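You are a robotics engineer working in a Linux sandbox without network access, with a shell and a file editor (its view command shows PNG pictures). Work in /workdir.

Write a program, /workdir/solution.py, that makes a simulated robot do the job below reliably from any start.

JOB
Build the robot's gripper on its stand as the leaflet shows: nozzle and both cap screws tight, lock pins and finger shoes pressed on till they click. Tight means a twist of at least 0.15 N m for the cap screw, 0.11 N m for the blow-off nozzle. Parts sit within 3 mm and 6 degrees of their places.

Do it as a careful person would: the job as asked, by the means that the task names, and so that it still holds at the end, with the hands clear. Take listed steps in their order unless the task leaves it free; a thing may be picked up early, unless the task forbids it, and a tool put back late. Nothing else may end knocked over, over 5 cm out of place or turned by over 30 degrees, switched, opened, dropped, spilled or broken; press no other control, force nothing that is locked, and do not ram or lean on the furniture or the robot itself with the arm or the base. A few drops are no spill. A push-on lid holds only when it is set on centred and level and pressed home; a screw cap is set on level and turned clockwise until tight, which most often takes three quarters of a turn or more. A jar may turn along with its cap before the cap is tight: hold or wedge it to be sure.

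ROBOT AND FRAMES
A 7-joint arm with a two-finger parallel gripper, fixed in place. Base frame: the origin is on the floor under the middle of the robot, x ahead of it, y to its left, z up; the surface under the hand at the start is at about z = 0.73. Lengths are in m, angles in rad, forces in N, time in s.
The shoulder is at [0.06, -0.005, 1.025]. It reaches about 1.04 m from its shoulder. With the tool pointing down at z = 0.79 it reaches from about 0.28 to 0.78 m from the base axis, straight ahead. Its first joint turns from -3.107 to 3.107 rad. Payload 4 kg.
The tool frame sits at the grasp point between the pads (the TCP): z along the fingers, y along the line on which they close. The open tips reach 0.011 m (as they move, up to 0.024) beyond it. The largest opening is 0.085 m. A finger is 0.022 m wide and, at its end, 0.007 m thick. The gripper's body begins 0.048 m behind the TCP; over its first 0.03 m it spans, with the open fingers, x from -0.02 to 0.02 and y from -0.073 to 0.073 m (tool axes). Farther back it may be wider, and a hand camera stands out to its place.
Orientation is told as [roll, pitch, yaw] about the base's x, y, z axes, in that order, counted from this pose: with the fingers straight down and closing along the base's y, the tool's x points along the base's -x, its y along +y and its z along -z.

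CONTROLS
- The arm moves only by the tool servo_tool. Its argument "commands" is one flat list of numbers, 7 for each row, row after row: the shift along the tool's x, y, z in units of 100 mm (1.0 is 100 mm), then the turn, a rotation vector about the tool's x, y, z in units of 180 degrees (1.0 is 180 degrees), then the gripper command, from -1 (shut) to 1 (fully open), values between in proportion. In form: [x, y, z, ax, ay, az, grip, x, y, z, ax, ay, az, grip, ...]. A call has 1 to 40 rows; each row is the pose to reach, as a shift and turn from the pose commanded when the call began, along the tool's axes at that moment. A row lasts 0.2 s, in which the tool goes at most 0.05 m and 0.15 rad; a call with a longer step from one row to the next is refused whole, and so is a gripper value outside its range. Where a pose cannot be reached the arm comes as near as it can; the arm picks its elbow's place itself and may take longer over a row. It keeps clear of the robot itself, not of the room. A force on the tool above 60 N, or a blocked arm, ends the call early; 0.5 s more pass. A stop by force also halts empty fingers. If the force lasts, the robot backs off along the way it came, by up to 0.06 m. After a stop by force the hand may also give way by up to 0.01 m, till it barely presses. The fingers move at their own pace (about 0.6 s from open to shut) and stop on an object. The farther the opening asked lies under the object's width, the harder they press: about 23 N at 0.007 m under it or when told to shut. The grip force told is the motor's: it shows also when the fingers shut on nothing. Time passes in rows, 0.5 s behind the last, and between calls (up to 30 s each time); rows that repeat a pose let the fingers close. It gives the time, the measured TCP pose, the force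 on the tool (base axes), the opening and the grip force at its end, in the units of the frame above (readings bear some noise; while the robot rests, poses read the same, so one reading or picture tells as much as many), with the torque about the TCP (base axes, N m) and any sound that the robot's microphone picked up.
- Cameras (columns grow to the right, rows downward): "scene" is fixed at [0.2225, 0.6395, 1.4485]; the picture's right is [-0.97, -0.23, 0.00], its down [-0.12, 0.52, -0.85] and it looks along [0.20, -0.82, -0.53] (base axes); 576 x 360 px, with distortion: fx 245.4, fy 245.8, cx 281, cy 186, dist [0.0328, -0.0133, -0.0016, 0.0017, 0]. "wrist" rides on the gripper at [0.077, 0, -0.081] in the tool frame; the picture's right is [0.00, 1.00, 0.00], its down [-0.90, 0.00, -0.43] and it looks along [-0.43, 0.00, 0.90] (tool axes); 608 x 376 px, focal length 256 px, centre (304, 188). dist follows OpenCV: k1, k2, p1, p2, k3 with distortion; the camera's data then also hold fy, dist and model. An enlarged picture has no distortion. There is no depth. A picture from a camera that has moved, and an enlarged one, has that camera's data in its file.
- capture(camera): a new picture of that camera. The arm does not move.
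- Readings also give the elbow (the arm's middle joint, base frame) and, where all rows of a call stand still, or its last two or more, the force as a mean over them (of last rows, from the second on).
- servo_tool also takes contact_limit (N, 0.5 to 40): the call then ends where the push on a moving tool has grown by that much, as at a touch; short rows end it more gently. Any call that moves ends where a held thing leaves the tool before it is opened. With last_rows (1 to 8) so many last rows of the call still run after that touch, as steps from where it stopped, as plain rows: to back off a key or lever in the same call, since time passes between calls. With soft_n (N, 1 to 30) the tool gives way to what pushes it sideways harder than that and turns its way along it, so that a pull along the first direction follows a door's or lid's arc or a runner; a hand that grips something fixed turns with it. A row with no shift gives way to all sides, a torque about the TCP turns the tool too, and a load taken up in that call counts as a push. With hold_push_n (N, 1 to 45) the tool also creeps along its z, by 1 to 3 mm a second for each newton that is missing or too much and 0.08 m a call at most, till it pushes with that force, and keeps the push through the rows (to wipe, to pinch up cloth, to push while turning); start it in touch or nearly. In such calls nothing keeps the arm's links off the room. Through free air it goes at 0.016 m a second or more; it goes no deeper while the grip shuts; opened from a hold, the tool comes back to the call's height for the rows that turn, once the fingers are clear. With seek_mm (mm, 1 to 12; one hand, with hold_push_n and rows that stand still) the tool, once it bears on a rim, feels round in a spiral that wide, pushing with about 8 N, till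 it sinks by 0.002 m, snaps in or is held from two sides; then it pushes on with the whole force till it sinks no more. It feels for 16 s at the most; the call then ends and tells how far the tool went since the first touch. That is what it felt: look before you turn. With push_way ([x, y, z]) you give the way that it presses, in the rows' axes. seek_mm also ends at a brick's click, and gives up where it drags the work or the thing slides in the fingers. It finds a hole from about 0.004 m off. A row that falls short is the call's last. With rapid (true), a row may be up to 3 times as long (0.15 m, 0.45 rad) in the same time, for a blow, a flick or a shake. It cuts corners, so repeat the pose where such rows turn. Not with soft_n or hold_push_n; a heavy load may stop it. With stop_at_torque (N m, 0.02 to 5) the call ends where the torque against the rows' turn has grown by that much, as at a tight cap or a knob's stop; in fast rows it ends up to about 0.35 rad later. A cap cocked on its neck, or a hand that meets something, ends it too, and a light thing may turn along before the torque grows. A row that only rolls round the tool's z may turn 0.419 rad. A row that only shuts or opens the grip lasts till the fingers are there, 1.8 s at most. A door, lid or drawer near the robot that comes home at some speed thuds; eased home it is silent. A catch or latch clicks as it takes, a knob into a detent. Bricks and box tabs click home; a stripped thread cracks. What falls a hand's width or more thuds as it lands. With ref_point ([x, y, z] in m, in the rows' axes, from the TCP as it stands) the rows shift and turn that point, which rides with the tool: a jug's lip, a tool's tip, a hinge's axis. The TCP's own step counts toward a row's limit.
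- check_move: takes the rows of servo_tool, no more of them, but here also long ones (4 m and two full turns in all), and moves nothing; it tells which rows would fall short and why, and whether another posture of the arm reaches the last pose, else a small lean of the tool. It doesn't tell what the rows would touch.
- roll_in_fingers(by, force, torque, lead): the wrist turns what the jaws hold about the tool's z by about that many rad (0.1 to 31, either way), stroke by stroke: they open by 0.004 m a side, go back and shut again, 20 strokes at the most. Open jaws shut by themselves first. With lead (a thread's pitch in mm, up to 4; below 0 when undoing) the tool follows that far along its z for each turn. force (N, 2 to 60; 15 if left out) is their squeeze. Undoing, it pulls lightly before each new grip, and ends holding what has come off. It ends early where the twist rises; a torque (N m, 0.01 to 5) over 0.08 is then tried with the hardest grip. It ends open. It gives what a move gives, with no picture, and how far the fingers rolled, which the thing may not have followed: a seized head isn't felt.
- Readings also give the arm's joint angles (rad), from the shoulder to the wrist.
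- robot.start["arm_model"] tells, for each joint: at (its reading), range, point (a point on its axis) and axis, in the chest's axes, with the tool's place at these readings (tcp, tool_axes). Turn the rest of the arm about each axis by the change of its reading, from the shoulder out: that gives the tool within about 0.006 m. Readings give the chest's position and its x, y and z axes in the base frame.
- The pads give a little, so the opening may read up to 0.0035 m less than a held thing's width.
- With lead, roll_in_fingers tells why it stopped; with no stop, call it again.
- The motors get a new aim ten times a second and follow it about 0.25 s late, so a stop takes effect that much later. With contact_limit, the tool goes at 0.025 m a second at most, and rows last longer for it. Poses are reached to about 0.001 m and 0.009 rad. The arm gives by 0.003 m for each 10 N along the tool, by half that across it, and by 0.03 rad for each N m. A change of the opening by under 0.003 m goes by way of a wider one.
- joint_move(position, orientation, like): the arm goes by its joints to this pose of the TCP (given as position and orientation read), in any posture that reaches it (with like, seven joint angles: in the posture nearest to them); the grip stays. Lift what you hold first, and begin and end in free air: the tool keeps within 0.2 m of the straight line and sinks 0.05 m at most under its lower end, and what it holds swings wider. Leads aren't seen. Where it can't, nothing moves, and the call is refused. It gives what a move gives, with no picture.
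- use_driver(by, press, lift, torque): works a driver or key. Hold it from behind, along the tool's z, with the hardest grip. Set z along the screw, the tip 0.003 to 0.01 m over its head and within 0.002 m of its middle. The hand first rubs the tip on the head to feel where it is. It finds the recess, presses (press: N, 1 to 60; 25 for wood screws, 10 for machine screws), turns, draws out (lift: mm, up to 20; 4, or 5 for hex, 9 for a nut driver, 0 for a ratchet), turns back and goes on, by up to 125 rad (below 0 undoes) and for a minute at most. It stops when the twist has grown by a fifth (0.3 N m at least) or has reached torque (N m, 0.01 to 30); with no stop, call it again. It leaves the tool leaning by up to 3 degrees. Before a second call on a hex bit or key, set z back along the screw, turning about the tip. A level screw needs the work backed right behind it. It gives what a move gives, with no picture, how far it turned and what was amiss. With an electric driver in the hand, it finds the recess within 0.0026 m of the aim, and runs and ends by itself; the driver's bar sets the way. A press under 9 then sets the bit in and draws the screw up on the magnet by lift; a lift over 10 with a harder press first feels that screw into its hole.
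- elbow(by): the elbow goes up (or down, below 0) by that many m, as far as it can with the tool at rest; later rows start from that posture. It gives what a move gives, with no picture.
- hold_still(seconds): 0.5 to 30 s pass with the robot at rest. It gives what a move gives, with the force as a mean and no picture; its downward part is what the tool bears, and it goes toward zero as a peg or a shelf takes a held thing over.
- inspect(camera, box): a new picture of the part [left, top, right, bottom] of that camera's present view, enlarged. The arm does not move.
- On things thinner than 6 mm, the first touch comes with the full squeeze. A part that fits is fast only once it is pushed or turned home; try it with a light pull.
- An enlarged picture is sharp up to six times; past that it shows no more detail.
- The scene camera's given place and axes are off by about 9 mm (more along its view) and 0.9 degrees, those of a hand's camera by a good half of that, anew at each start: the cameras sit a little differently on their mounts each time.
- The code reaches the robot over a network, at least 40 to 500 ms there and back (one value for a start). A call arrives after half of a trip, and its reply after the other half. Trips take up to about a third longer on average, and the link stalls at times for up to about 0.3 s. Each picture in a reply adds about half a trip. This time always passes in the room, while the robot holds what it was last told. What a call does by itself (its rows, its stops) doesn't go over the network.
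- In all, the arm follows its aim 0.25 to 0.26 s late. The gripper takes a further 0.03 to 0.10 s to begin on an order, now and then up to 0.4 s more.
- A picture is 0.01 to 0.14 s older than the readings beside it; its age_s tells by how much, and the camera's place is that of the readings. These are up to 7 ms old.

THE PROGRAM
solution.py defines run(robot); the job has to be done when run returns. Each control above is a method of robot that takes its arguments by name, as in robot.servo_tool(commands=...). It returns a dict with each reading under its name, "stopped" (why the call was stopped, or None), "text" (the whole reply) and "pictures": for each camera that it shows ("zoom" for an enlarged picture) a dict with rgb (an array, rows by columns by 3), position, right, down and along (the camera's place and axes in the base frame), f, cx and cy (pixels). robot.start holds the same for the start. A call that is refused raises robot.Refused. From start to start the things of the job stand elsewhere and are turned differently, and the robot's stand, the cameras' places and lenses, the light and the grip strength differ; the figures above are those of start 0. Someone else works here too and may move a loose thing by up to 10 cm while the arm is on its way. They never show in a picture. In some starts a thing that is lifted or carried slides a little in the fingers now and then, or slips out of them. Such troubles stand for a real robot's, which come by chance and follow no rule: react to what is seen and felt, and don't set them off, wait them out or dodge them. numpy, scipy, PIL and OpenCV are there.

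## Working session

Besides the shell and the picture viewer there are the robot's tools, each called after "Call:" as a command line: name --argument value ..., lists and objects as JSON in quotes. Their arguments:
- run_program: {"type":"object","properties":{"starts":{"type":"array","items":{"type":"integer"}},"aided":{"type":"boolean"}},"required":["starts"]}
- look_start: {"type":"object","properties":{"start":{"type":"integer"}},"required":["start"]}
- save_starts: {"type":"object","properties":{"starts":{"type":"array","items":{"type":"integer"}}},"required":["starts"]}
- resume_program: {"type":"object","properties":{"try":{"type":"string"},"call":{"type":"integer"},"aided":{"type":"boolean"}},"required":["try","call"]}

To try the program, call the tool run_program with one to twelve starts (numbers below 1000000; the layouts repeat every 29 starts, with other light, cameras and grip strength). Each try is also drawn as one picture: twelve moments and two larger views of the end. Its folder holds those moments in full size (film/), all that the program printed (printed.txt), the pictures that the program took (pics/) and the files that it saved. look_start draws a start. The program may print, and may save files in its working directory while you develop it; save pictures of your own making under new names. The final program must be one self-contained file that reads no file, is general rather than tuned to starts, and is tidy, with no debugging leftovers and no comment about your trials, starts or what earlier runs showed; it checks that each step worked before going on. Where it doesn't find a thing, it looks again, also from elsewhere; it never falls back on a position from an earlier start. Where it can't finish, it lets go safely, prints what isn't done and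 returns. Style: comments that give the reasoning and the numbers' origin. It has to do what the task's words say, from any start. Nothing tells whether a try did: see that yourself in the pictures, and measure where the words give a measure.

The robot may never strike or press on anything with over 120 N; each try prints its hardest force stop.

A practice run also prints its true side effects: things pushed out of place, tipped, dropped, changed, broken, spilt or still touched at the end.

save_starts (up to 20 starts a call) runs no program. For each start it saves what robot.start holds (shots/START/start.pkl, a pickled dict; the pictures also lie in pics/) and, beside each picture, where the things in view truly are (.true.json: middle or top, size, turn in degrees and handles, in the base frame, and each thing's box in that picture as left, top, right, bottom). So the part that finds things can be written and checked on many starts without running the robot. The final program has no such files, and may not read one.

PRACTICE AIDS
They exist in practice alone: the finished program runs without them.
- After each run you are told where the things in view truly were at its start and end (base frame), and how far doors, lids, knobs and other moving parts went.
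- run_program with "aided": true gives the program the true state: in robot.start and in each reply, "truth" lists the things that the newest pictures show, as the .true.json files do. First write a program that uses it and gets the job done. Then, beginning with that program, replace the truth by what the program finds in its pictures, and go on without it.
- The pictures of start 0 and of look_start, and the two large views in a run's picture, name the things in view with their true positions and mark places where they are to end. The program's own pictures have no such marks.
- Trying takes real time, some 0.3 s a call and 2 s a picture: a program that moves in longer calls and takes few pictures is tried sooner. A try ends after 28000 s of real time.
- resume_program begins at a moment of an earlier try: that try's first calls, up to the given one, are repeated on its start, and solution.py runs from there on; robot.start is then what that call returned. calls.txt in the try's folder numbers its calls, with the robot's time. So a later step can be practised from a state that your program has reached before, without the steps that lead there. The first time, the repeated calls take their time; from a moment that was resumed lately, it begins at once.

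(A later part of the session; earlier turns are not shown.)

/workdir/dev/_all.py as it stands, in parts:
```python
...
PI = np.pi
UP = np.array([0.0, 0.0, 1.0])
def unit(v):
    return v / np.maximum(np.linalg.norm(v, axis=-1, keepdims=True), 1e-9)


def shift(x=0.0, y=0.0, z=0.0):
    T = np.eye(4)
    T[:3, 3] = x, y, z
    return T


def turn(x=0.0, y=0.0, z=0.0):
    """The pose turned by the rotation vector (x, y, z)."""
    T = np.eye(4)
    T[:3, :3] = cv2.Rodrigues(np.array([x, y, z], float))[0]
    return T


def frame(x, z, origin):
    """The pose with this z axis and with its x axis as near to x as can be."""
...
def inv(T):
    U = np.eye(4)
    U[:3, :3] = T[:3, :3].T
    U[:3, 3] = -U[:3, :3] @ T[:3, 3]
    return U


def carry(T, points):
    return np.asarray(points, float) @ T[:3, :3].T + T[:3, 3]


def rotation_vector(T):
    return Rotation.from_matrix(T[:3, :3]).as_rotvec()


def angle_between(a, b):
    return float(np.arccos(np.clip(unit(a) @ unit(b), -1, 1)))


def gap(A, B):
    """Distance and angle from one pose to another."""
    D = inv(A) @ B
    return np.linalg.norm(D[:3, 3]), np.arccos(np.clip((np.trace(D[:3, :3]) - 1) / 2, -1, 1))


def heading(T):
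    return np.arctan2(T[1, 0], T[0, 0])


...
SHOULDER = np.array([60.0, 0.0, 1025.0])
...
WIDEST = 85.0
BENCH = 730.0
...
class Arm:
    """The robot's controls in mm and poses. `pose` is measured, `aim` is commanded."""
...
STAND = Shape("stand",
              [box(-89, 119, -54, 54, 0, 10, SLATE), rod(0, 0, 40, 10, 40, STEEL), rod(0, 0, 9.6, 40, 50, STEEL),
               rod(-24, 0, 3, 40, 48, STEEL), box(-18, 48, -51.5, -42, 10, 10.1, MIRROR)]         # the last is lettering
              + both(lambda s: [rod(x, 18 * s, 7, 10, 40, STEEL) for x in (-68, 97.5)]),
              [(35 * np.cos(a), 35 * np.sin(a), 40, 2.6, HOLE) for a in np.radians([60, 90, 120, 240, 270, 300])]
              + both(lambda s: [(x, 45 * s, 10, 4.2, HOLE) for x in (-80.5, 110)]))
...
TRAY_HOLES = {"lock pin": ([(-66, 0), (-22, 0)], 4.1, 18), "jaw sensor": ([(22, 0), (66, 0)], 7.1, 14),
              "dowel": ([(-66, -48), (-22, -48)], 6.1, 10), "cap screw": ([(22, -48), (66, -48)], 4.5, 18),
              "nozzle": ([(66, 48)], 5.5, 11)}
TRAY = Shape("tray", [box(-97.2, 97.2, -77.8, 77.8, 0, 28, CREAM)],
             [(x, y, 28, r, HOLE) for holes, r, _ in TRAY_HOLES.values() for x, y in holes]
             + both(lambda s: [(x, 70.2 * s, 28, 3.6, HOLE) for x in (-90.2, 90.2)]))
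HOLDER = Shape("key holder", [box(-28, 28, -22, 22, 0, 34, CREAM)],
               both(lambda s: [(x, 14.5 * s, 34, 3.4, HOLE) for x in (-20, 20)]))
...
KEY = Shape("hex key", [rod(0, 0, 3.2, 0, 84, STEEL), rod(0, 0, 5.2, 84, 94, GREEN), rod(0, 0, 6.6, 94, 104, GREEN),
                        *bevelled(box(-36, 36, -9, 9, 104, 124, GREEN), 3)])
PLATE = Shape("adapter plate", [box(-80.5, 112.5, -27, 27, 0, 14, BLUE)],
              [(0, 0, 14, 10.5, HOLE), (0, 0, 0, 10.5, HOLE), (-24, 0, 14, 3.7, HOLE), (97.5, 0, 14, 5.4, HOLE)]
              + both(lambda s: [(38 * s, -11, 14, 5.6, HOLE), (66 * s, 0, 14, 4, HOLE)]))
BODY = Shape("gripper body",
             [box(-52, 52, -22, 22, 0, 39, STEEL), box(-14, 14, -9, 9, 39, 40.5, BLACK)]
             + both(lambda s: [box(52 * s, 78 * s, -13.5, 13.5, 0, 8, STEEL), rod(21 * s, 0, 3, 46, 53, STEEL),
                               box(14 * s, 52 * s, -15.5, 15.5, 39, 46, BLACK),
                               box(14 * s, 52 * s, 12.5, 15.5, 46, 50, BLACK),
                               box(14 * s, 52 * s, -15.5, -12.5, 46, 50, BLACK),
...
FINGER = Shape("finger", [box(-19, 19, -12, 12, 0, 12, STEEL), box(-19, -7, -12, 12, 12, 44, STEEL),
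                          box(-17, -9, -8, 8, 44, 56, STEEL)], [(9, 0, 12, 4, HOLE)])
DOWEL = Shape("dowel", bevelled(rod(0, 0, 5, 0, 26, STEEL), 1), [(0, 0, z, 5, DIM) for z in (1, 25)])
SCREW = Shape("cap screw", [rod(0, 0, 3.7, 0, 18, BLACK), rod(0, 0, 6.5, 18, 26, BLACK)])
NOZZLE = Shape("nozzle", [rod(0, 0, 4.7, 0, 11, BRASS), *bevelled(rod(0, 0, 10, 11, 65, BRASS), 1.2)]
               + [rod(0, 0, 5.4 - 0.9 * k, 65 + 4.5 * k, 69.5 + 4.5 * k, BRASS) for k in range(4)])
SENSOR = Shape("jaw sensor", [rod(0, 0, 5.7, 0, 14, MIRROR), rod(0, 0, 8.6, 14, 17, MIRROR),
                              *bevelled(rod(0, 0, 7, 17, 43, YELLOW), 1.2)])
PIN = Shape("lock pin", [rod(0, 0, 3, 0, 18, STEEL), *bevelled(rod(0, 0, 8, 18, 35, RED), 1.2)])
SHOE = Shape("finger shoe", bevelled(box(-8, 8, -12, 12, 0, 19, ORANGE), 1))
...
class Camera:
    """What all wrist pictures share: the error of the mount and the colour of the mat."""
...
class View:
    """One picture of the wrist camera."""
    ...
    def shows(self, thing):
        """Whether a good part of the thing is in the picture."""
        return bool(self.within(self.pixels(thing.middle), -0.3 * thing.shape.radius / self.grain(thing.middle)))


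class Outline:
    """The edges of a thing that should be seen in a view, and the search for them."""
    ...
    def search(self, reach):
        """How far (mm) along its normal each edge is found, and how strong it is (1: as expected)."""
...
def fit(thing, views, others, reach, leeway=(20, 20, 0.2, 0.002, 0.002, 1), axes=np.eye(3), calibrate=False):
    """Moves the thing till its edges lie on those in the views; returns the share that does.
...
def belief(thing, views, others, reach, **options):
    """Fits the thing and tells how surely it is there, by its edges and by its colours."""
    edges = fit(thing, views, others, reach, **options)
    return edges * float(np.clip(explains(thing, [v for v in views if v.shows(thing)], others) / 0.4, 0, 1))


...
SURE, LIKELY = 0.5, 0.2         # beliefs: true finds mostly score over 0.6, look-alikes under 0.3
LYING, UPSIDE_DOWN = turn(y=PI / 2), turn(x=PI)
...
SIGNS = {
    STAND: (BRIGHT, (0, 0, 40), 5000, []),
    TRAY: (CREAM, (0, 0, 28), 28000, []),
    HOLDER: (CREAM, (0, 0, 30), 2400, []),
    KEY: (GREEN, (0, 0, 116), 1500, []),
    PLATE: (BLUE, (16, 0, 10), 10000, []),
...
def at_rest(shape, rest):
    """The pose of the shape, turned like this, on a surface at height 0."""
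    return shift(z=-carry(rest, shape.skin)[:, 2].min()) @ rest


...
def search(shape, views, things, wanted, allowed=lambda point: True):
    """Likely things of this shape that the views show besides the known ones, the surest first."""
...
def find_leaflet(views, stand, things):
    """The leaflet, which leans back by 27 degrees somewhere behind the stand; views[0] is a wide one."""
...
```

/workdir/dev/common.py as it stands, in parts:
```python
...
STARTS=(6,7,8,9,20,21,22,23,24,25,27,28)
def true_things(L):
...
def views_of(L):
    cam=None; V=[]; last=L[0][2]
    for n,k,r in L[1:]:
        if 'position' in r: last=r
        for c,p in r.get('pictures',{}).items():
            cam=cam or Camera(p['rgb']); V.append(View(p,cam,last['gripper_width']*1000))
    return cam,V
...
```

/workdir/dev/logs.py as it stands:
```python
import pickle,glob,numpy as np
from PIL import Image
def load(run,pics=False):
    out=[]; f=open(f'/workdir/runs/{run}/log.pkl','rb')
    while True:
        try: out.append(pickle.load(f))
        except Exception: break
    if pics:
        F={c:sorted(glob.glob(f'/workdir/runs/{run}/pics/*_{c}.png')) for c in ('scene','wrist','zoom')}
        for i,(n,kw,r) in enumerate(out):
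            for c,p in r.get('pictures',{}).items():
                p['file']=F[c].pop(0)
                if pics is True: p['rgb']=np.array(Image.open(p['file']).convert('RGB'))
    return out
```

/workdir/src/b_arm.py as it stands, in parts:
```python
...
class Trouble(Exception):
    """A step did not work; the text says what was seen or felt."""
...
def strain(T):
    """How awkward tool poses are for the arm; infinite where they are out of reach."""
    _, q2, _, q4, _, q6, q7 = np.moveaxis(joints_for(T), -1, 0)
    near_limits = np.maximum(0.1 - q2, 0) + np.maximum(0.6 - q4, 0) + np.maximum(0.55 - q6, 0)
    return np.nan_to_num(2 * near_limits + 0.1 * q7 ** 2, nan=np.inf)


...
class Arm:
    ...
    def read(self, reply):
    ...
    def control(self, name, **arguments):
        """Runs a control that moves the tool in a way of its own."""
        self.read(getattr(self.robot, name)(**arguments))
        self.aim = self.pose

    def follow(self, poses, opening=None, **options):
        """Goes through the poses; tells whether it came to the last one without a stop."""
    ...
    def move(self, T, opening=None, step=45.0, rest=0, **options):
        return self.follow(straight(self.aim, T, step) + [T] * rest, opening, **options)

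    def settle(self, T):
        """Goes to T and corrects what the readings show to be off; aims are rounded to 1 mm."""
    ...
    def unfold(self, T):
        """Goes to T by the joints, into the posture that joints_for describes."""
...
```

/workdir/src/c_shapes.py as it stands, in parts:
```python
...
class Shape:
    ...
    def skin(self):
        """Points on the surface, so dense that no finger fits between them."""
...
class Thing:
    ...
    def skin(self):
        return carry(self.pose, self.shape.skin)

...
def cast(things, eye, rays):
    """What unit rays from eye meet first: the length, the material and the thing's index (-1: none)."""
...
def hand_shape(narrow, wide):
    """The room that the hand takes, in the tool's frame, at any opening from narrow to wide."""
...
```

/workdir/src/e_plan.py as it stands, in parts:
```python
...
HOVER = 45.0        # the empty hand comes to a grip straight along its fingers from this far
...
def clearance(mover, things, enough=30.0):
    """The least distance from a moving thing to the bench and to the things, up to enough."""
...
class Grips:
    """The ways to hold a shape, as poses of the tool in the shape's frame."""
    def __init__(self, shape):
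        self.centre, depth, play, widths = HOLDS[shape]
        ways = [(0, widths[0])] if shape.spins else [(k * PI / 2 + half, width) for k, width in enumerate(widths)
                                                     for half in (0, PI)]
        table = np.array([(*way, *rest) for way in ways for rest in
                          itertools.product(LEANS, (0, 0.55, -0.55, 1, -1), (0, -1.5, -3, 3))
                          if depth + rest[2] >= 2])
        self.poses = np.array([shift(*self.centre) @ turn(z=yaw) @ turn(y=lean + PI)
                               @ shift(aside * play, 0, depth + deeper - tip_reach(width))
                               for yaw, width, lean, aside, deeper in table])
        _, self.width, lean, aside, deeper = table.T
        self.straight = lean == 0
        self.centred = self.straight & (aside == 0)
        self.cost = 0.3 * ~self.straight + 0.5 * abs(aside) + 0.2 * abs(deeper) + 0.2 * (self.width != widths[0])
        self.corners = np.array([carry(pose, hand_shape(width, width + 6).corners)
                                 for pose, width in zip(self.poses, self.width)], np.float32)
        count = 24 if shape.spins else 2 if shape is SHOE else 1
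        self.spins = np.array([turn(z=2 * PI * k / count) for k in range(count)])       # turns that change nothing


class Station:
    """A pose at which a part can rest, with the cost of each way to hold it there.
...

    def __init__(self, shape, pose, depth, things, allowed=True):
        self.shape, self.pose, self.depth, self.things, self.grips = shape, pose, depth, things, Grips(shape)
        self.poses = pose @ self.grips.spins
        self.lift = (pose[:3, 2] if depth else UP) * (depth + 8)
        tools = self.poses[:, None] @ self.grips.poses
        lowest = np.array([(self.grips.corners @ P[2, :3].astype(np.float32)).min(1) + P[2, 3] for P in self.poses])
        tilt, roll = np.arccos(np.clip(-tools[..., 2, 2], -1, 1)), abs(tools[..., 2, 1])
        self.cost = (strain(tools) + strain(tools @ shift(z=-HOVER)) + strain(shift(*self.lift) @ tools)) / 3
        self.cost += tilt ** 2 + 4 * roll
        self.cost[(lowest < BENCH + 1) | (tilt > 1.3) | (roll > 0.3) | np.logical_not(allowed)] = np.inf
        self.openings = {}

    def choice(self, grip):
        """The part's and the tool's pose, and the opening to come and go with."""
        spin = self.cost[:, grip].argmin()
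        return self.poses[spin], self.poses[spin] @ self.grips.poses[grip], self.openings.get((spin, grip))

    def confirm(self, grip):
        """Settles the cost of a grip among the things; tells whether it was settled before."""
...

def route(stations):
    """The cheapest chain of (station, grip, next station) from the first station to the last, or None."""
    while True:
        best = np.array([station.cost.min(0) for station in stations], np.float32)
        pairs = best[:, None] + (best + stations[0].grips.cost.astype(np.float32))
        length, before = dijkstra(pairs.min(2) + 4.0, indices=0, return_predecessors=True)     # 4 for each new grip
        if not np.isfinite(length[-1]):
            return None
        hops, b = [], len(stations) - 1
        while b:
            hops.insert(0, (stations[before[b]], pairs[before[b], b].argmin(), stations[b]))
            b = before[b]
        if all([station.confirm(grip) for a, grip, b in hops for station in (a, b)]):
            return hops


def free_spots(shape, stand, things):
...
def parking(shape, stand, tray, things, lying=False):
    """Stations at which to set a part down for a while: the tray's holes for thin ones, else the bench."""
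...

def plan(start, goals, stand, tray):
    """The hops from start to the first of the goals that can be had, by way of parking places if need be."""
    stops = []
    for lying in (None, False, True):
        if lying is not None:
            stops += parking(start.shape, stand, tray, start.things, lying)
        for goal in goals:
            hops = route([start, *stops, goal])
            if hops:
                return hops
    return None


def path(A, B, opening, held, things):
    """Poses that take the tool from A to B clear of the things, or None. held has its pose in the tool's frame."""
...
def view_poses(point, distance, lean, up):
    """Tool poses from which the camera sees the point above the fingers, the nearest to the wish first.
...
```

```bash
cd /workdir; python3 - <<'E'
s=open('src/e_plan.py').read()
s=s.replace('''    def __init__(self, shape, pose, depth, things, allowed=True):''','''    def __init__(self, shape, pose, depth, things, allowed=True, spins=None):''')
s=s.replace('''        self.poses = pose @ self.grips.spins
        self.lift = (pose[:3, 2] if depth else UP) * (depth + 8)
''','''        spins = spins or (24 if shape.spins else 2 if shape is SHOE else 1)         # turns that change nothing
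        self.poses = np.array([pose @ turn(z=2 * PI * k / spins) for k in range(spins)])
        self.way = pose[:3, 2] if pose[2, 2] > 0.6 else UP                          # the way out
''')
s=s.replace('strain(shift(*self.lift) @ tools)','strain(shift(*self.way * (depth + 20)) @ tools)')
s=s.replace('''        count = 24 if shape.spins else 2 if shape is SHOE else 1
        self.spins = np.array([turn(z=2 * PI * k / count) for k in range(count)])       # turns that change nothing
''','')
s=s.replace('''def plan(start, goals, stand, tray):
    """The hops from start to the first of the goals that can be had, by way of parking places if need be."""
    stops = []
    for lying in (None, False, True):
        if lying is not None:
            stops += parking(start.shape, stand, tray, start.things, lying)
        for goal in goals:
            hops = route([start, *stops, goal])
            if hops:
                return hops
    return None
''','''def resting(part, things):
    """The station at which a part rests now; its depth is how far the part must rise to come free."""
    way = part.pose[:3, 2] if part.pose[2, 2] > 0.6 else UP
    depth = next((d for d in range(0, 46, 3)
                  if clearance(Thing(part.shape, shift(*way * (d + 2)) @ part.pose), things, 1) >= 1), 45)
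    return Station(part.shape, part.pose, depth, things)


def plan(start, goal, stand, tray):
    """The hops from start to goal, by way of parking places if need be. With no goal, any of these will do."""
    hops = route([start, goal]) if goal else None
    if not hops:
        upright = parking(start.shape, stand, tray, start.things)
        goals = [goal] if goal else upright
        hops = route([start, *upright * bool(goal), *goals], len(goals))
    if not hops:
        lying = parking(start.shape, stand, tray, start.things, lying=True)
        hops = route([start, *lying, *upright * bool(goal), *goals], len(goals))
    return hops
''')
s=s.replace('''def route(stations):
    """The cheapest chain of (station, grip, next station) from the first station to the last, or None."""
    while True:''','''def route(stations, goals=1):
    """The cheapest chain of (station, grip, next station) from the first station to one of the last goals, or None."""
    while goals:''')
s=s.replace('''        if not np.isfinite(length[-1]):
            return None
        hops, b = [], len(stations) - 1
''','''        hops, b = [], len(stations) - goals + length[-goals:].argmin()
        if not np.isfinite(length[b]):
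            break
''')
s=s.replace('''for station in (a, b)]):
            return hops
''','''for station in (a, b)]):
            return hops
    return None
''')
open('src/e_plan.py','w').write(s)
E
cat > src/f_hand.py <<'E'
# ---------------------------------------------------------------- looking and handling

PARTS = {PLATE: 1, BODY: 1, NOZZLE: 1, SHOE: 2, SENSOR: 2, PIN: 2, FINGER: 2, SCREW: 2, DOWEL: 2}


class Lost(Trouble):
    """A part is no longer where it was thought to be."""


class Eyes:
    """Finds the things with the wrist camera and keeps their places."""

    def __init__(self, robot):
        self.robot, self.arm = robot, Arm(robot)
        self.lens = robot.start["pictures"]["wrist"]
        self.camera = None
        self.things = []        # all that stands somewhere
        self.loose = []         # the parts among them that are still to be mounted
        self.held = None        # the part in the hand, with its pose in the tool's frame

    def others(self, thing):
        return [t for t in self.things if t is not thing]

    def forget(self, part):
        self.things, self.loose = self.others(part), [t for t in self.loose if t is not part]

    def go(self, T, opening=None):
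        """Takes the tool through the air to T."""
        arm = self.arm
        for _ in range(3):
            poses = path(arm.aim, T, arm.width if self.held else max(opening or 0, arm.width), self.held, self.things)
            if poses is None:
                raise Trouble("there is no free way for the hand")
            arrived = arm.follow(poses + [T, T], opening)
            self.feel()
            # The elbow drifts sideways over time, and reach is planned with the elbow up.
            if abs(arm.joints[2] * np.sin(arm.joints[1])) > 0.3:
                arm.control("elbow", by=0.1)
                arrived = arrived and arm.move(T, rest=1)
            if arrived:
                return
        raise Trouble(f"the arm did not get there ({arm.stopped or 'it fell short'})")

    def feel(self):
        """Checks that what was in the hand still is."""
        if self.held and self.arm.width < self.held.width - 4:
            name, self.held = self.held.shape.name, None
            raise Lost(f"the {name} has left the fingers")

    def shoot(self, points=None, margin=0.0):
        """A picture from where the camera is: all of it, or enlarged round the points."""
        if points is None:
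            picture = self.robot.capture(camera="wrist")["pictures"]["wrist"]
        else:
            local = carry(inv(self.arm.pose @ Camera.MOUNT @ self.camera.error), points)
            depth, size = np.maximum(local[:, 2:], 40), np.array(self.lens["rgb"].shape[1::-1])
            pixels = (self.lens["cx"], self.lens["cy"]) + self.lens["f"] * local[:, :2] / depth
            border = max(margin * self.lens["f"] / depth.mean(), 8)
            low = np.clip(pixels.min(0) - border, 0, size - 40)
            high = np.clip(pixels.max(0) + border, low + 40, size)
            picture = self.robot.inspect(camera="wrist", box=[int(x) for x in (*low, *high)])["pictures"]["zoom"]
        self.camera = self.camera or Camera(picture["rgb"])
        return View(picture, self.camera, self.arm.width)

    def look(self, point, points, distance, lean=(0, 0, 0), up=None, margin=0.0):
        """Goes to look at a point and gives the view in a list, which is empty if there is no way to."""
        up = unit((point - SHOULDER) * (1, 1, 0)) if up is None else up
        for T in view_poses(point, distance, np.array(lean), up):
            if clearance(Thing(hand_shape(WIDEST, WIDEST), T), self.things) >= 25:
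                self.go(T, WIDEST)
                return [self.shoot(points, margin)]
        return []

    def explore(self):
        """Finds the stand, the camera's error, and all the other things."""
        for azimuth in (-0.3, 0.4, -1.0, 1.1):
            outward = np.array([np.cos(azimuth), np.sin(azimuth), 0])
            T = next(view_poses(SHOULDER * (1, 1, 0) + BENCH * UP + 600 * outward, 520, np.zeros(3), outward))
            if not self.camera:
                self.arm.unfold(T)
            self.go(T, WIDEST)
            found = search(STAND, [self.shoot()], [], 1)
            if found and found[0].belief > 0.4:
                break
        else:
            raise Trouble("the stand is not to be seen")
        self.stand = found[0]
        self.things.append(self.stand)
        self.calibrate()
        views = self.look(carry(self.stand.pose, (0, 190, 0)), None, 520, up=self.stand.pose[:3, 1]) + self.survey()
        self.things.append(find_leaflet(views, self.stand, self.things))
        self.tray, self.key, self.holder = (self.find(shape, views) for shape in (TRAY, KEY, HOLDER))
        for shape, count in PARTS.items():
            self.loose += self.discover(shape, views, count)

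    def calibrate(self):
        """Finds how the camera sits on its mount, from views of the stand that differ in all ways."""
        X, Y = self.stand.pose[:3, 0], self.stand.pose[:3, 1]
        views, offsets = [], []
        for distance, lean, up in ((340, 0.6 * Y, Y), (260, 0.35 * X, Y + 2 * X), (420, 0 * X, Y + 2 * X),
                                   (300, 0 * X, Y), (260, -0.35 * X, Y - 2 * X), (280, -0.35 * Y, Y)):
            for view in self.look(self.stand.middle, carry(self.stand.pose, STAND.corners), distance, lean, up, 18):
                views.append(view)
                offsets.append((view.hand.pose - self.arm.pose)[:3, 3])
        for reach in (14, 3):
            agreement = fit(self.stand, views, [], reach, (20, 20, 5, 0.002, 0.002, 1), calibrate=True)
        if agreement < SURE:
            raise Trouble("the views of the stand do not agree")
        # The tool's readings and the camera's places differ by a millimetre or so; the camera's count.
        self.arm.bias = np.mean(offsets, axis=0)
        self.arm.aim, self.arm.pose = (shift(*self.arm.bias) @ T for T in (self.arm.aim, self.arm.pose))

    def survey(self, spots=None):
        """Views from above of these spots, or of all the bench round the stand; each overlaps the next by half."""
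        if spots is None:
            spots = carry(self.stand.pose, [(x, y, 0) for row, y in enumerate((250, 90, -70, -230))
                                            for x in (-360, -160, 40, 240, 440)[::(-1) ** row]])
        field = np.array([(-210, -125, 0), (210, -125, 0), (210, 125, 0), (-210, 125, 0)]) @ self.stand.pose[:3, :3].T
        return [view for spot in spots for view in self.look(spot, spot + field, 440, up=self.stand.pose[:3, 1])]

    def discover(self, shape, views, wanted):
        """Up to so many new things of a shape. Doubtful ones count only after a close look."""
        kept = []
        for thing in search(shape, views, self.things, wanted, lambda p: np.linalg.norm((p - SHOULDER)[:2]) < 1000)[:wanted + 3]:
            if len(kept) < wanted and all(np.linalg.norm(t.middle - thing.middle) > shape.radius / 2 for t in kept):
                self.things.append(thing)
                if thing.belief > SURE and thing.upright or self.examine(thing):
                    kept.append(thing)
                else:
                    self.forget(thing)
        return kept

    def find(self, shape, views=(), near=None):
        """A new thing of a shape: from these views, else round the point near, else anywhere."""
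        found = self.discover(shape, views, 1)
        if not found and near is not None:
            near = near * (1, 1, 0) + BENCH * UP
            found = self.discover(shape, self.survey(near + np.outer((-60, 0, 60), self.stand.pose[:3, 1] + self.stand.pose[:3, 0])), 1)
        found = found or self.discover(shape, self.survey(), 1)
        if not found:
            raise Trouble(f"the {shape.name} is not to be seen")
        return found[0]

    def close_views(self, thing):
        """A view of the thing from above, and one from the side from which most of it shows."""
        middle, corners = thing.middle, carry(thing.pose, thing.shape.corners)
        distance, outward = 170 + 1.2 * thing.shape.radius, unit((middle - SHOULDER) * (1, 1, 0))
        points = thing.skin()[::7]

        def hidden(lean):
            eye = middle - unit(lean - UP) * distance
            return np.mean(cast(self.others(thing), eye, unit(points - eye))[0] < np.linalg.norm(points - eye, axis=1))

        side = min((0.55 * np.cross(UP, outward) * s + 0.15 * outward for s in (1, -1)), key=hidden)
        return [view for lean in (0 * side, side) for view in self.look(middle, corners, distance, lean, margin=16)]

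    def measure(self, thing, views, reach=4.0):
        """Fits a thing that is about where it was thought to be; it may have come to lean a little."""
        others, level = self.others(thing), thing.pose[2, 2] > 0.99
        tries = []
        for tilt in (0.002, 0.1)[not level:]:
            pose = frame(thing.pose[:3, 0], UP, thing.pose[:3, 3]) if tilt < 0.1 else thing.pose
            trial = Thing(thing.shape, pose)
            score = belief(trial, views, others, reach, leeway=(20, 20, 4, tilt, tilt, 1))
            # Standing straight is exact where it holds, so a lean has to be plain to be believed.
            tries.append((score - (0.04 + (trial.pose[2, 2] > np.cos(0.035))) * (level and tilt == 0.1), score, trial.pose))
        _, thing.belief, thing.pose = max(tries, key=lambda t: t[0])
        thing.views = views

    def examine(self, thing):
        """Looks closely at a thing and puts its pose right; tells whether it is there."""
        views, middle = self.close_views(thing), thing.middle
        self.measure(thing, views)
        if thing.belief < 0.6:
            for rival in search(thing.shape, views, self.others(thing), 1)[:1]:
                if rival.belief > thing.belief and np.linalg.norm(rival.middle - middle) < 40:
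                    thing.pose = rival.pose
                    self.measure(thing, views)
        return thing.belief > 0.35


class Hands(Eyes):
    """Takes parts up and sets them down."""

    def fetch(self, part, goal=None):
        """Takes a part in hand with a grip that suits the station that goal(things) gives, or any parking place.

        Returns the station and the grip. On the way the part may be set down and gripped anew.
        """
        for _ in range(8):
            if not self.examine(part):
                self.find_again(part)
            others = self.others(part)
            hops = plan(resting(part, others), goal and goal(others), self.stand, self.tray)
            if not hops:
                raise Trouble(f"there is no way to grip the {part.shape.name}")
            start, grip, end = hops[0]
            if self.pick(part, start, grip):
                if len(hops) == 1:
                    return end, grip
                self.lower(end, grip)
                self.release(part, end, grip)
        raise Trouble(f"the {part.shape.name} could not be taken up")

    def find_again(self, part):
        self.things = self.others(part)
        found = self.find(part.shape, near=part.middle)
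        part.pose, self.things = found.pose, self.others(found) + [part]
        self.examine(part)

    def pick(self, part, station, grip):
        """Grips a part and lifts it free; tells whether that worked."""
        arm, (pose, tool, opening), width = self.arm, station.choice(grip), station.grips.width[grip]
        self.go(tool @ shift(z=-HOVER), opening)
        arm.settle(tool @ shift(z=-HOVER))
        # A last look, since someone may have moved the part while the arm was on its way.
        view, before = self.shoot(carry(part.pose, part.shape.corners), 10), part.pose
        tilt = 0.002 if part.pose[2, 2] > 0.9999 else 0.02
        fit(part, [view, *part.views], station.things, 2, (3, 3, 1, tilt, tilt, 0.1))
        outline = Outline(part, view, station.things)
        if gap(before, part.pose)[0] > 3 or len(outline.points) > 15 and outline.agreement() < 0.2:
            return False
        pose, tool = (part.pose @ inv(before) @ T for T in (pose, tool))
        arm.follow([tool @ shift(z=-back) for back in (35, 25, 17, 11, 7, 4, 2, 1, 0, 0)], contact_limit=6)
        if gap(arm.pose, tool)[0] < 3:
            arm.follow([arm.aim], 0)
            if width - 4 < arm.width < width + 2:
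                self.held = Thing(part.shape, self.squared(inv(arm.pose) @ pose, station.grips, grip))
                self.held.width, self.things = arm.width, self.others(part)
                part.pose = pose
                lifted = arm.move(shift(*station.way * (station.depth + 8)) @ arm.aim, step=5, contact_limit=20)
                self.feel()
                if lifted:
                    return True
                self.held, part.pose = None, arm.pose @ self.held.pose
                self.things.append(part)
            arm.follow([arm.aim], opening)
        arm.move(tool @ shift(z=-HOVER), step=15)
        return False

    @staticmethod
    def squared(seen, grips, grip):
        """A part's pose in the shut fingers: they centre and square it, and leave it three freedoms of six."""
        planned = inv(grips.poses[grip])
        centre = carry(planned, grips.centre)
        offset = (carry(seen, grips.centre) - centre) * (1, 0, 1)
        return shift(*centre + offset) @ turn(y=rotation_vector(seen @ inv(planned))[1]) @ shift(*-centre) @ planned

    def check_hold(self):
        """Looks whether the part has slid in the fingers, and allows for it."""
        part = Thing(self.held.shape, self.arm.pose @ self.held.pose)
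        view = self.shoot(carry(part.pose, part.shape.corners), 10)
        tool = view.hand.pose
        part.pose = tool @ self.held.pose
        agreement = fit(part, [view], self.things, 5, (1, 0.1, 2.5, 0.003, 0.03, 0.003), tool[:3, :3])
        if agreement > 0.4 and gap(inv(tool) @ part.pose, self.held.pose)[0] > 1.0:
            self.held.pose = inv(tool) @ part.pose

    def height(self, pose, way):
        """How far the held part still is from a pose."""
        return ((self.arm.pose @ self.held.pose)[:3, 3] - pose[:3, 3]) @ way

    def lower(self, station, grip, slack=1.5):
        """Brings the held part down to a station, into its hole if it has one."""
        arm, pose, way = self.arm, station.choice(grip)[0], station.way

        def tool(height):
            return shift(*way * height) @ pose @ inv(self.held.pose)

        self.go(tool(station.depth + 20))
        self.check_hold()
        arm.move(tool(station.depth + 4), step=6, contact_limit=5)
        arm.settle(tool(station.depth + 4))
        # Short rows keep the first touch gentle; the chamfers lead a part in from about 1 mm off.
        arm.move(tool(-2), step=1.5, contact_limit=7)
        self.feel()
        if station.depth and self.height(pose, way) > max(slack, station.depth - 4):
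            arm.follow([arm.aim] * 2, hold_push_n=10, seek_mm=4, push_way=(-way @ arm.aim[:3, :3]).tolist())
            arm.aim = arm.pose
            self.feel()
        if station.depth and self.height(pose, way) > slack:
            self.push(way, 10)
        if self.height(pose, way) > slack + 2 * (not station.depth):
            raise Trouble(f"the {self.held.shape.name} stays {self.height(pose, way):.0f} mm above its place")

    def push(self, way, force, rows=8):
        """Presses against the way out with a force; tells whether something clicked."""
        self.arm.follow([self.arm.aim] * rows, hold_push_n=force, push_way=(-way @ self.arm.aim[:3, :3]).tolist())
        self.arm.aim = self.arm.pose
        return "click" in self.arm.text

    def release(self, part, station, grip):
        """Opens the fingers and draws them back."""
        arm = self.arm
        part.pose, self.held = arm.pose @ self.held.pose, None
        self.things.append(part)
        arm.follow([arm.aim], station.choice(grip)[2])
        arm.move(arm.aim @ shift(z=-HOVER), step=12)
        if station.depth and part.shape.name in TRAY_HOLES and self.tray.distance(part.pose[None, :3, 3])[0] < 0:
            part.pose = shift(z=BENCH + 28 - TRAY_HOLES[part.shape.name][2] - station.pose[2, 3]) @ station.pose

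E
cat > src/g_job.py <<'E'
# ---------------------------------------------------------------- the job

# The leaflet's steps: a name, the part, what it sits on, its pose on that, and how far it slides in.
SIDES = {"left": -1, "right": 1}
STEPS = ([("plate", PLATE, "stand", shift(z=40), 10)]
         + [(f"{side} dowel", DOWEL, "plate", shift(38 * s, -11, 4), 10) for side, s in SIDES.items()]
         + [("body", BODY, "plate", shift(z=14), 16)]
         + [(f"{side} screw", SCREW, "body", shift(66 * s, 0, -3), 11) for side, s in SIDES.items()]
         + [("nozzle", NOZZLE, "plate", shift(97.5, 0, 9), 5)]
         + [(f"{side} sensor", SENSOR, "body", shift(24 * s, -33, 10), 16) for side, s in SIDES.items()]
         + [(f"{side} finger", FINGER, "body", turn(z=PI * (s < 0)) @ shift(33, 0, 46), 7) for side, s in SIDES.items()]
         + [(f"{side} pin", PIN, f"{side} finger", shift(9, 0, -6), 18) for side in SIDES]
         + [(f"{side} shoe", SHOE, f"{side} finger", shift(-13, 0, 44), 12) for side in SIDES])
THREAD = {SCREW: 7.0, NOZZLE: 6.0}      # how far each goes down from the start of its thread till it is tight


class Job(Hands):
    def __init__(self, robot):
        super().__init__(robot)
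        self.mounted = {}

    def work(self):
        """The steps in their order, as (what, action)."""
        steps = [("clearing the stand", self.clear)]
        for name, *step in STEPS:
            if name == "nozzle":
                steps.append(("tightening the screws", self.tighten_screws))
            steps.append((f"mounting the {name}", functools.partial(self.mount, name, *step)))
        return steps

    def finished_gripper(self):
        built = {"stand": self.stand}
        for name, shape, base, pose, _ in STEPS:
            built[name] = Thing(shape, built[base].pose @ pose)
        return list(built.values())

    def clear(self):
        """Parks the parts that lie on other parts, or where the gripper will hem them in."""
        self.mounted["stand"] = self.stand
        gripper = self.finished_gripper()[1:]
        for part in sorted(self.loose, key=lambda t: -t.pose[2, 3]):
            lifted = [Thing(t.shape, shift(z=z) @ t.pose) for t in self.loose if t.shape is PLATE and t is not part for z in (8, 22)]
            column = [Thing(part.shape, shift(z=z) @ part.pose) for z in (15, 40, 65)]
            in_the_way = (clearance(Thing(part.shape, shift(z=2) @ part.pose), lifted, 1) < 0.5
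                          or min(clearance(t, gripper, 15) for t in column) < 14)
            if in_the_way and part.shape is not PLATE:
                self.park(part)

    def park(self, part):
        station, grip = self.fetch(part)
        self.lower(station, grip)
        self.release(part, station, grip)

    def next_part(self, shape):
        parts = [t for t in self.loose if t.shape is shape]
        if not parts:
            parts = [self.find(shape)]
            self.loose += parts
        return max(parts, key=lambda t: t.belief + t.upright)

    def mount(self, name, shape, base, pose, depth):
        part, pose = self.next_part(shape), self.mounted[base].pose @ pose
        station, grip = self.fetch(part, lambda things: Station(shape, pose, depth, things, Grips(shape).straight))
        clicks = shape in (PIN, SHOE)
        self.lower(station, grip, 8 if clicks else 3 if shape in THREAD else 1.5)
        if clicks:
            self.push(UP, 25)
        if shape is NOZZLE:
            self.tighten_nozzle()
        self.release(part, station, grip)
        part.pose = shift(z=-THREAD[NOZZLE] * (shape is NOZZLE)) @ pose
        self.measure(part, self.close_views(part))
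        self.loose.remove(part)
        self.mounted[name] = part

    def tighten_nozzle(self):
        # 0.16 N m leaves a margin over the 0.11 asked for; the thread's pitch is 1.5 mm.
        for _ in range(4):
            self.arm.control("roll_in_fingers", by=31, force=15, torque=0.16, lead=1.5)
            if "rose to the torque" in (self.arm.stopped or ""):
                return
        raise Trouble(f"the nozzle did not come tight ({self.arm.stopped})")

    def tighten_screws(self):
        home, grips = self.key.pose, Grips(KEY)
        screws = [self.mounted[f"{side} screw"] for side in SIDES]

        def over(screw, things):
            return Station(KEY, frame((1, 0, 0), UP, carry(screw.pose, (0, 0, 31))), 0, things,
                           grips.centred & (grips.width == 18), spins=12)

        _, grip = self.fetch(self.key, functools.partial(over, screws[0]))
        for screw in screws:
            station = over(screw, self.things)
            station.confirm(grip)
            self.drive(screw, station.choice(grip)[0])
        self.put_back(home, grip)
        self.measure(self.mounted["body"], self.close_views(self.mounted["body"]))

    def drive(self, screw, pose):
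        arm = self.arm
        self.go(shift(z=20) @ pose @ inv(self.held.pose))
        self.check_hold()
        for _ in range(8):
            arm.settle(pose @ inv(self.held.pose))
            # 0.25 N m leaves a margin over the 0.15 asked for.
            arm.control("use_driver", by=60, press=10, lift=5, torque=0.25)
            self.feel()
            if "twist" in (arm.stopped or ""):
                break
            pose = shift(z=-2) @ pose
        else:
            raise Trouble(f"the screw did not come tight ({arm.stopped})")
        screw.pose = shift(z=-THREAD[SCREW]) @ screw.pose
        arm.move(shift(z=20) @ arm.aim, step=4)

    def put_back(self, home, grip):
        def goal(things):
            return Station(KEY, home, 30, things)

        station = goal(self.things)
        station.confirm(grip)
        if not np.isfinite(station.cost[:, grip].min()):
            stops = parking(KEY, self.stand, self.tray, self.things)
            for stop in stops:
                stop.confirm(grip)
            stop = min((s for s in stops if route([s, station])), key=lambda s: s.cost[:, grip].min())
            self.lower(stop, grip, 8)
            self.release(self.key, stop, grip)
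            station, grip = self.fetch(self.key, goal)
        self.lower(station, grip, 3)
        self.release(self.key, station, grip)


def run(robot):
    job = Job(robot)
    job.explore()
    for what, action in job.work():
        action()
E
cat > dev/p1.py <<'E'
"""offline planner test on all layouts, with true poses"""
from common import *
import json,time,pickle
def layout(s):
    T=[t for c in ('scene','wrist') for t in json.load(open(f'/workdir/shots/{s}/pics/000_{c}.true.json'))['things']]
    L=[(0,0,{'truth':T})]
    if s in STARTS: L=load(f'016_start{s}')
    return true_things(L)
def describe(hops): return 'NONE' if not hops else '>'.join(f"{np.degrees(angle_between(-a.choice(g)[1][:3,2],UP)):.0f}/{np.degrees(angle_between(-b.choice(g)[1][:3,2],UP)):.0f}" for a,g,b in hops)+f" c{sum(a.cost[:,g].min()+b.cost[:,g].min()+a.grips.cost[g] for a,g,b in hops):.1f}"
if __name__=='__main__':
  for s in [int(a) for a in sys.argv[1:]] or range(29):
    TH=layout(s); t0=time.time(); stand,tray=TH[:2]; o=''
    j=Job.__new__(Job); j.stand,j.tray,j.things,j.mounted=stand,tray,TH,{}
    j.loose=[t for t in TH if t.shape in PARTS]
    for t in j.loose:
        if t.tilt>30 and t.shape is not DOWEL: t.pose=turn(z=heading(t.pose))@SIGNS[t.shape][3][0] if t.tilt<150 else turn(z=heading(t.pose))@UPSIDE_DOWN; t.pose=shift(*t.centre-t.middle)@t.pose
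        elif t.tilt>30: t.pose=at_rest(DOWEL,LYING); t.pose=shift(t.centre[0],t.centre[1],730)@t.pose; t.late=True
        elif t.shape is not SHOE and t.shape is not NOZZLE and abs(t.pose[2,3]-730)<1.1: t.pose[2,3]=730
    def park(part):
        global o
        if getattr(part,'late',0): return
        others=j.others(part); h=plan(resting(part,others),None,stand,tray); o+=f' PARK {part.shape.name.split()[-1]} {describe(h)};'
        if h: part.pose=h[-1][2].pose
    j.park=park; j.clear()
    for name,shape,base,pose,depth in STEPS:
        pose=j.mounted[base].pose@pose
        if name=='nozzle':
            key=[t for t in TH if t.shape is KEY]
            if key:
                g=Grips(KEY); others=j.others(key[0]); goal=Station(KEY,shift(z=31)@j.mounted['left screw'].pose,0,others,g.centred&(g.width==18),12)
                h=plan(resting(key[0],others),goal,stand,tray)
                if not h or len(h)>1: o+=f' key {describe(h)};'
        c=[t for t in j.loose if t.shape is shape]
        if c:
            part=max(c,key=lambda t:t.upright); others=j.others(part); t1=time.time(); h=plan(resting(part,others),Station(shape,pose,depth,others,Grips(shape).straight),stand,tray)
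            d=describe(h)
            if not h or len(h)>1 or float(d.split('c')[-1])>1.5 or time.time()-t1>3: o+=f' {name} {d} {time.time()-t1:.0f}s;'
            j.loose.remove(part)
        else: part=Thing(shape,pose); j.things.append(part)
        part.pose=pose; j.mounted[name]=part
    print(s,o,f'({time.time()-t0:.0f}s)',flush=True)
E
cd dev; export OMP_NUM_THREADS=1; timeout 550 python3 p1.py 0 1 2 3 4 5 6 7 8 9 10 11 12 13 14 > /tmp/a.txt 2>&1 & timeout 550 python3 p1.py 15 16 17 18 19 20 21 22 23 24 25 26 27 28 > /tmp/b.txt 2>&1; wait; cat /tmp/a.txt /tmp/b.txt
```

```text
0  PARK screw 0/0 c0.2; right dowel 0/0 c0.7 5s; right screw NONE 12s; key 8/8>0/0 c0.8; left pin 8/8>0/0 c1.0 8s; right pin 0/0 c0.6 8s; (45s)
1  PARK screw 0/0 c0.5; left screw 0/0 c0.5 3s; right screw 0/0 c0.5 5s; key 8/8>0/0 c0.7; left finger 8/8>0/0 c0.8 0s; right pin 8/8>0/0 c1.0 8s; (31s)
2  PARK body 0/0 c0.1; left screw 8/8>0/0 c2.5 65s; right screw 15/15>0/0 c1.8 20s; key 8/8>0/0 c0.7; left finger 15/15>0/0 c1.9 1s; left pin 0/0 c0.6 5s; right pin 0/0 c0.6 7s; (104s)
3  right screw 0/0 c0.5 4s; key 15/15>0/0 c0.8; left pin 0/0 c0.7 8s; right pin 0/0 c0.6 8s; (30s)
4  PARK screw 0/0 c0.7; right screw 0/0 c0.5 5s; left sensor 15/15>0/0 c0.8 2s; left pin 0/0 c0.6 5s; right pin 0/0 c0.6 7s; (36s)
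15  PARK screw 0/0 c0.4; right screw 0/0 c0.5 3s; left finger 8/8>0/0 c0.8 1s; right finger 30/30>0/0 c2.1 0s; left pin 0/0 c0.6 7s; right pin 0/0 c0.6 7s; (29s)
16  PARK pin 22/22 c2.9; left dowel 8/8>0/0 c0.4 0s; left screw 0/0 c0.5 4s; right screw 0/0 c0.4 4s; key 22/22>0/0 c1.3; right finger NONE 7s; left pin 0/0 c0.6 7s; right pin 0/0 c0.6 7s; (156s)
17  PARK dowel 0/0 c0.1; PARK sensor 0/0 c0.0; right screw 0/0 c0.5 5s; left sensor 0/0 c1.0 12s; left pin 0/0 c0.8 10s; right pin 0/0 c0.8 11s; (47s)
18  right screw 0/0 c0.5 3s; key 8/8>0/0 c0.8; left pin 0/0 c0.6 7s; right pin 0/0 c0.8 11s; (29s)
19  PARK dowel 0/0 c1.3; PARK dowel 0/0 c0.6; PARK screw 0/0 c0.5; left pin 0/0 c0.6 7s; right pin 0/0 c0.7 8s; (101s)
20  PARK dowel 0/0 c0.5; PARK sensor 30/30 c1.7; right dowel NONE 2s; body 8/8>0/0 c0.9 0s; left screw 0/0 c0.5 4s; right screw 0/0 c0.5 10s; key 15/15>0/0 c0.8; left pin 0/0 c0.7 11s; right pin 15/15>0/0 c1.1 9s; (143s)
```

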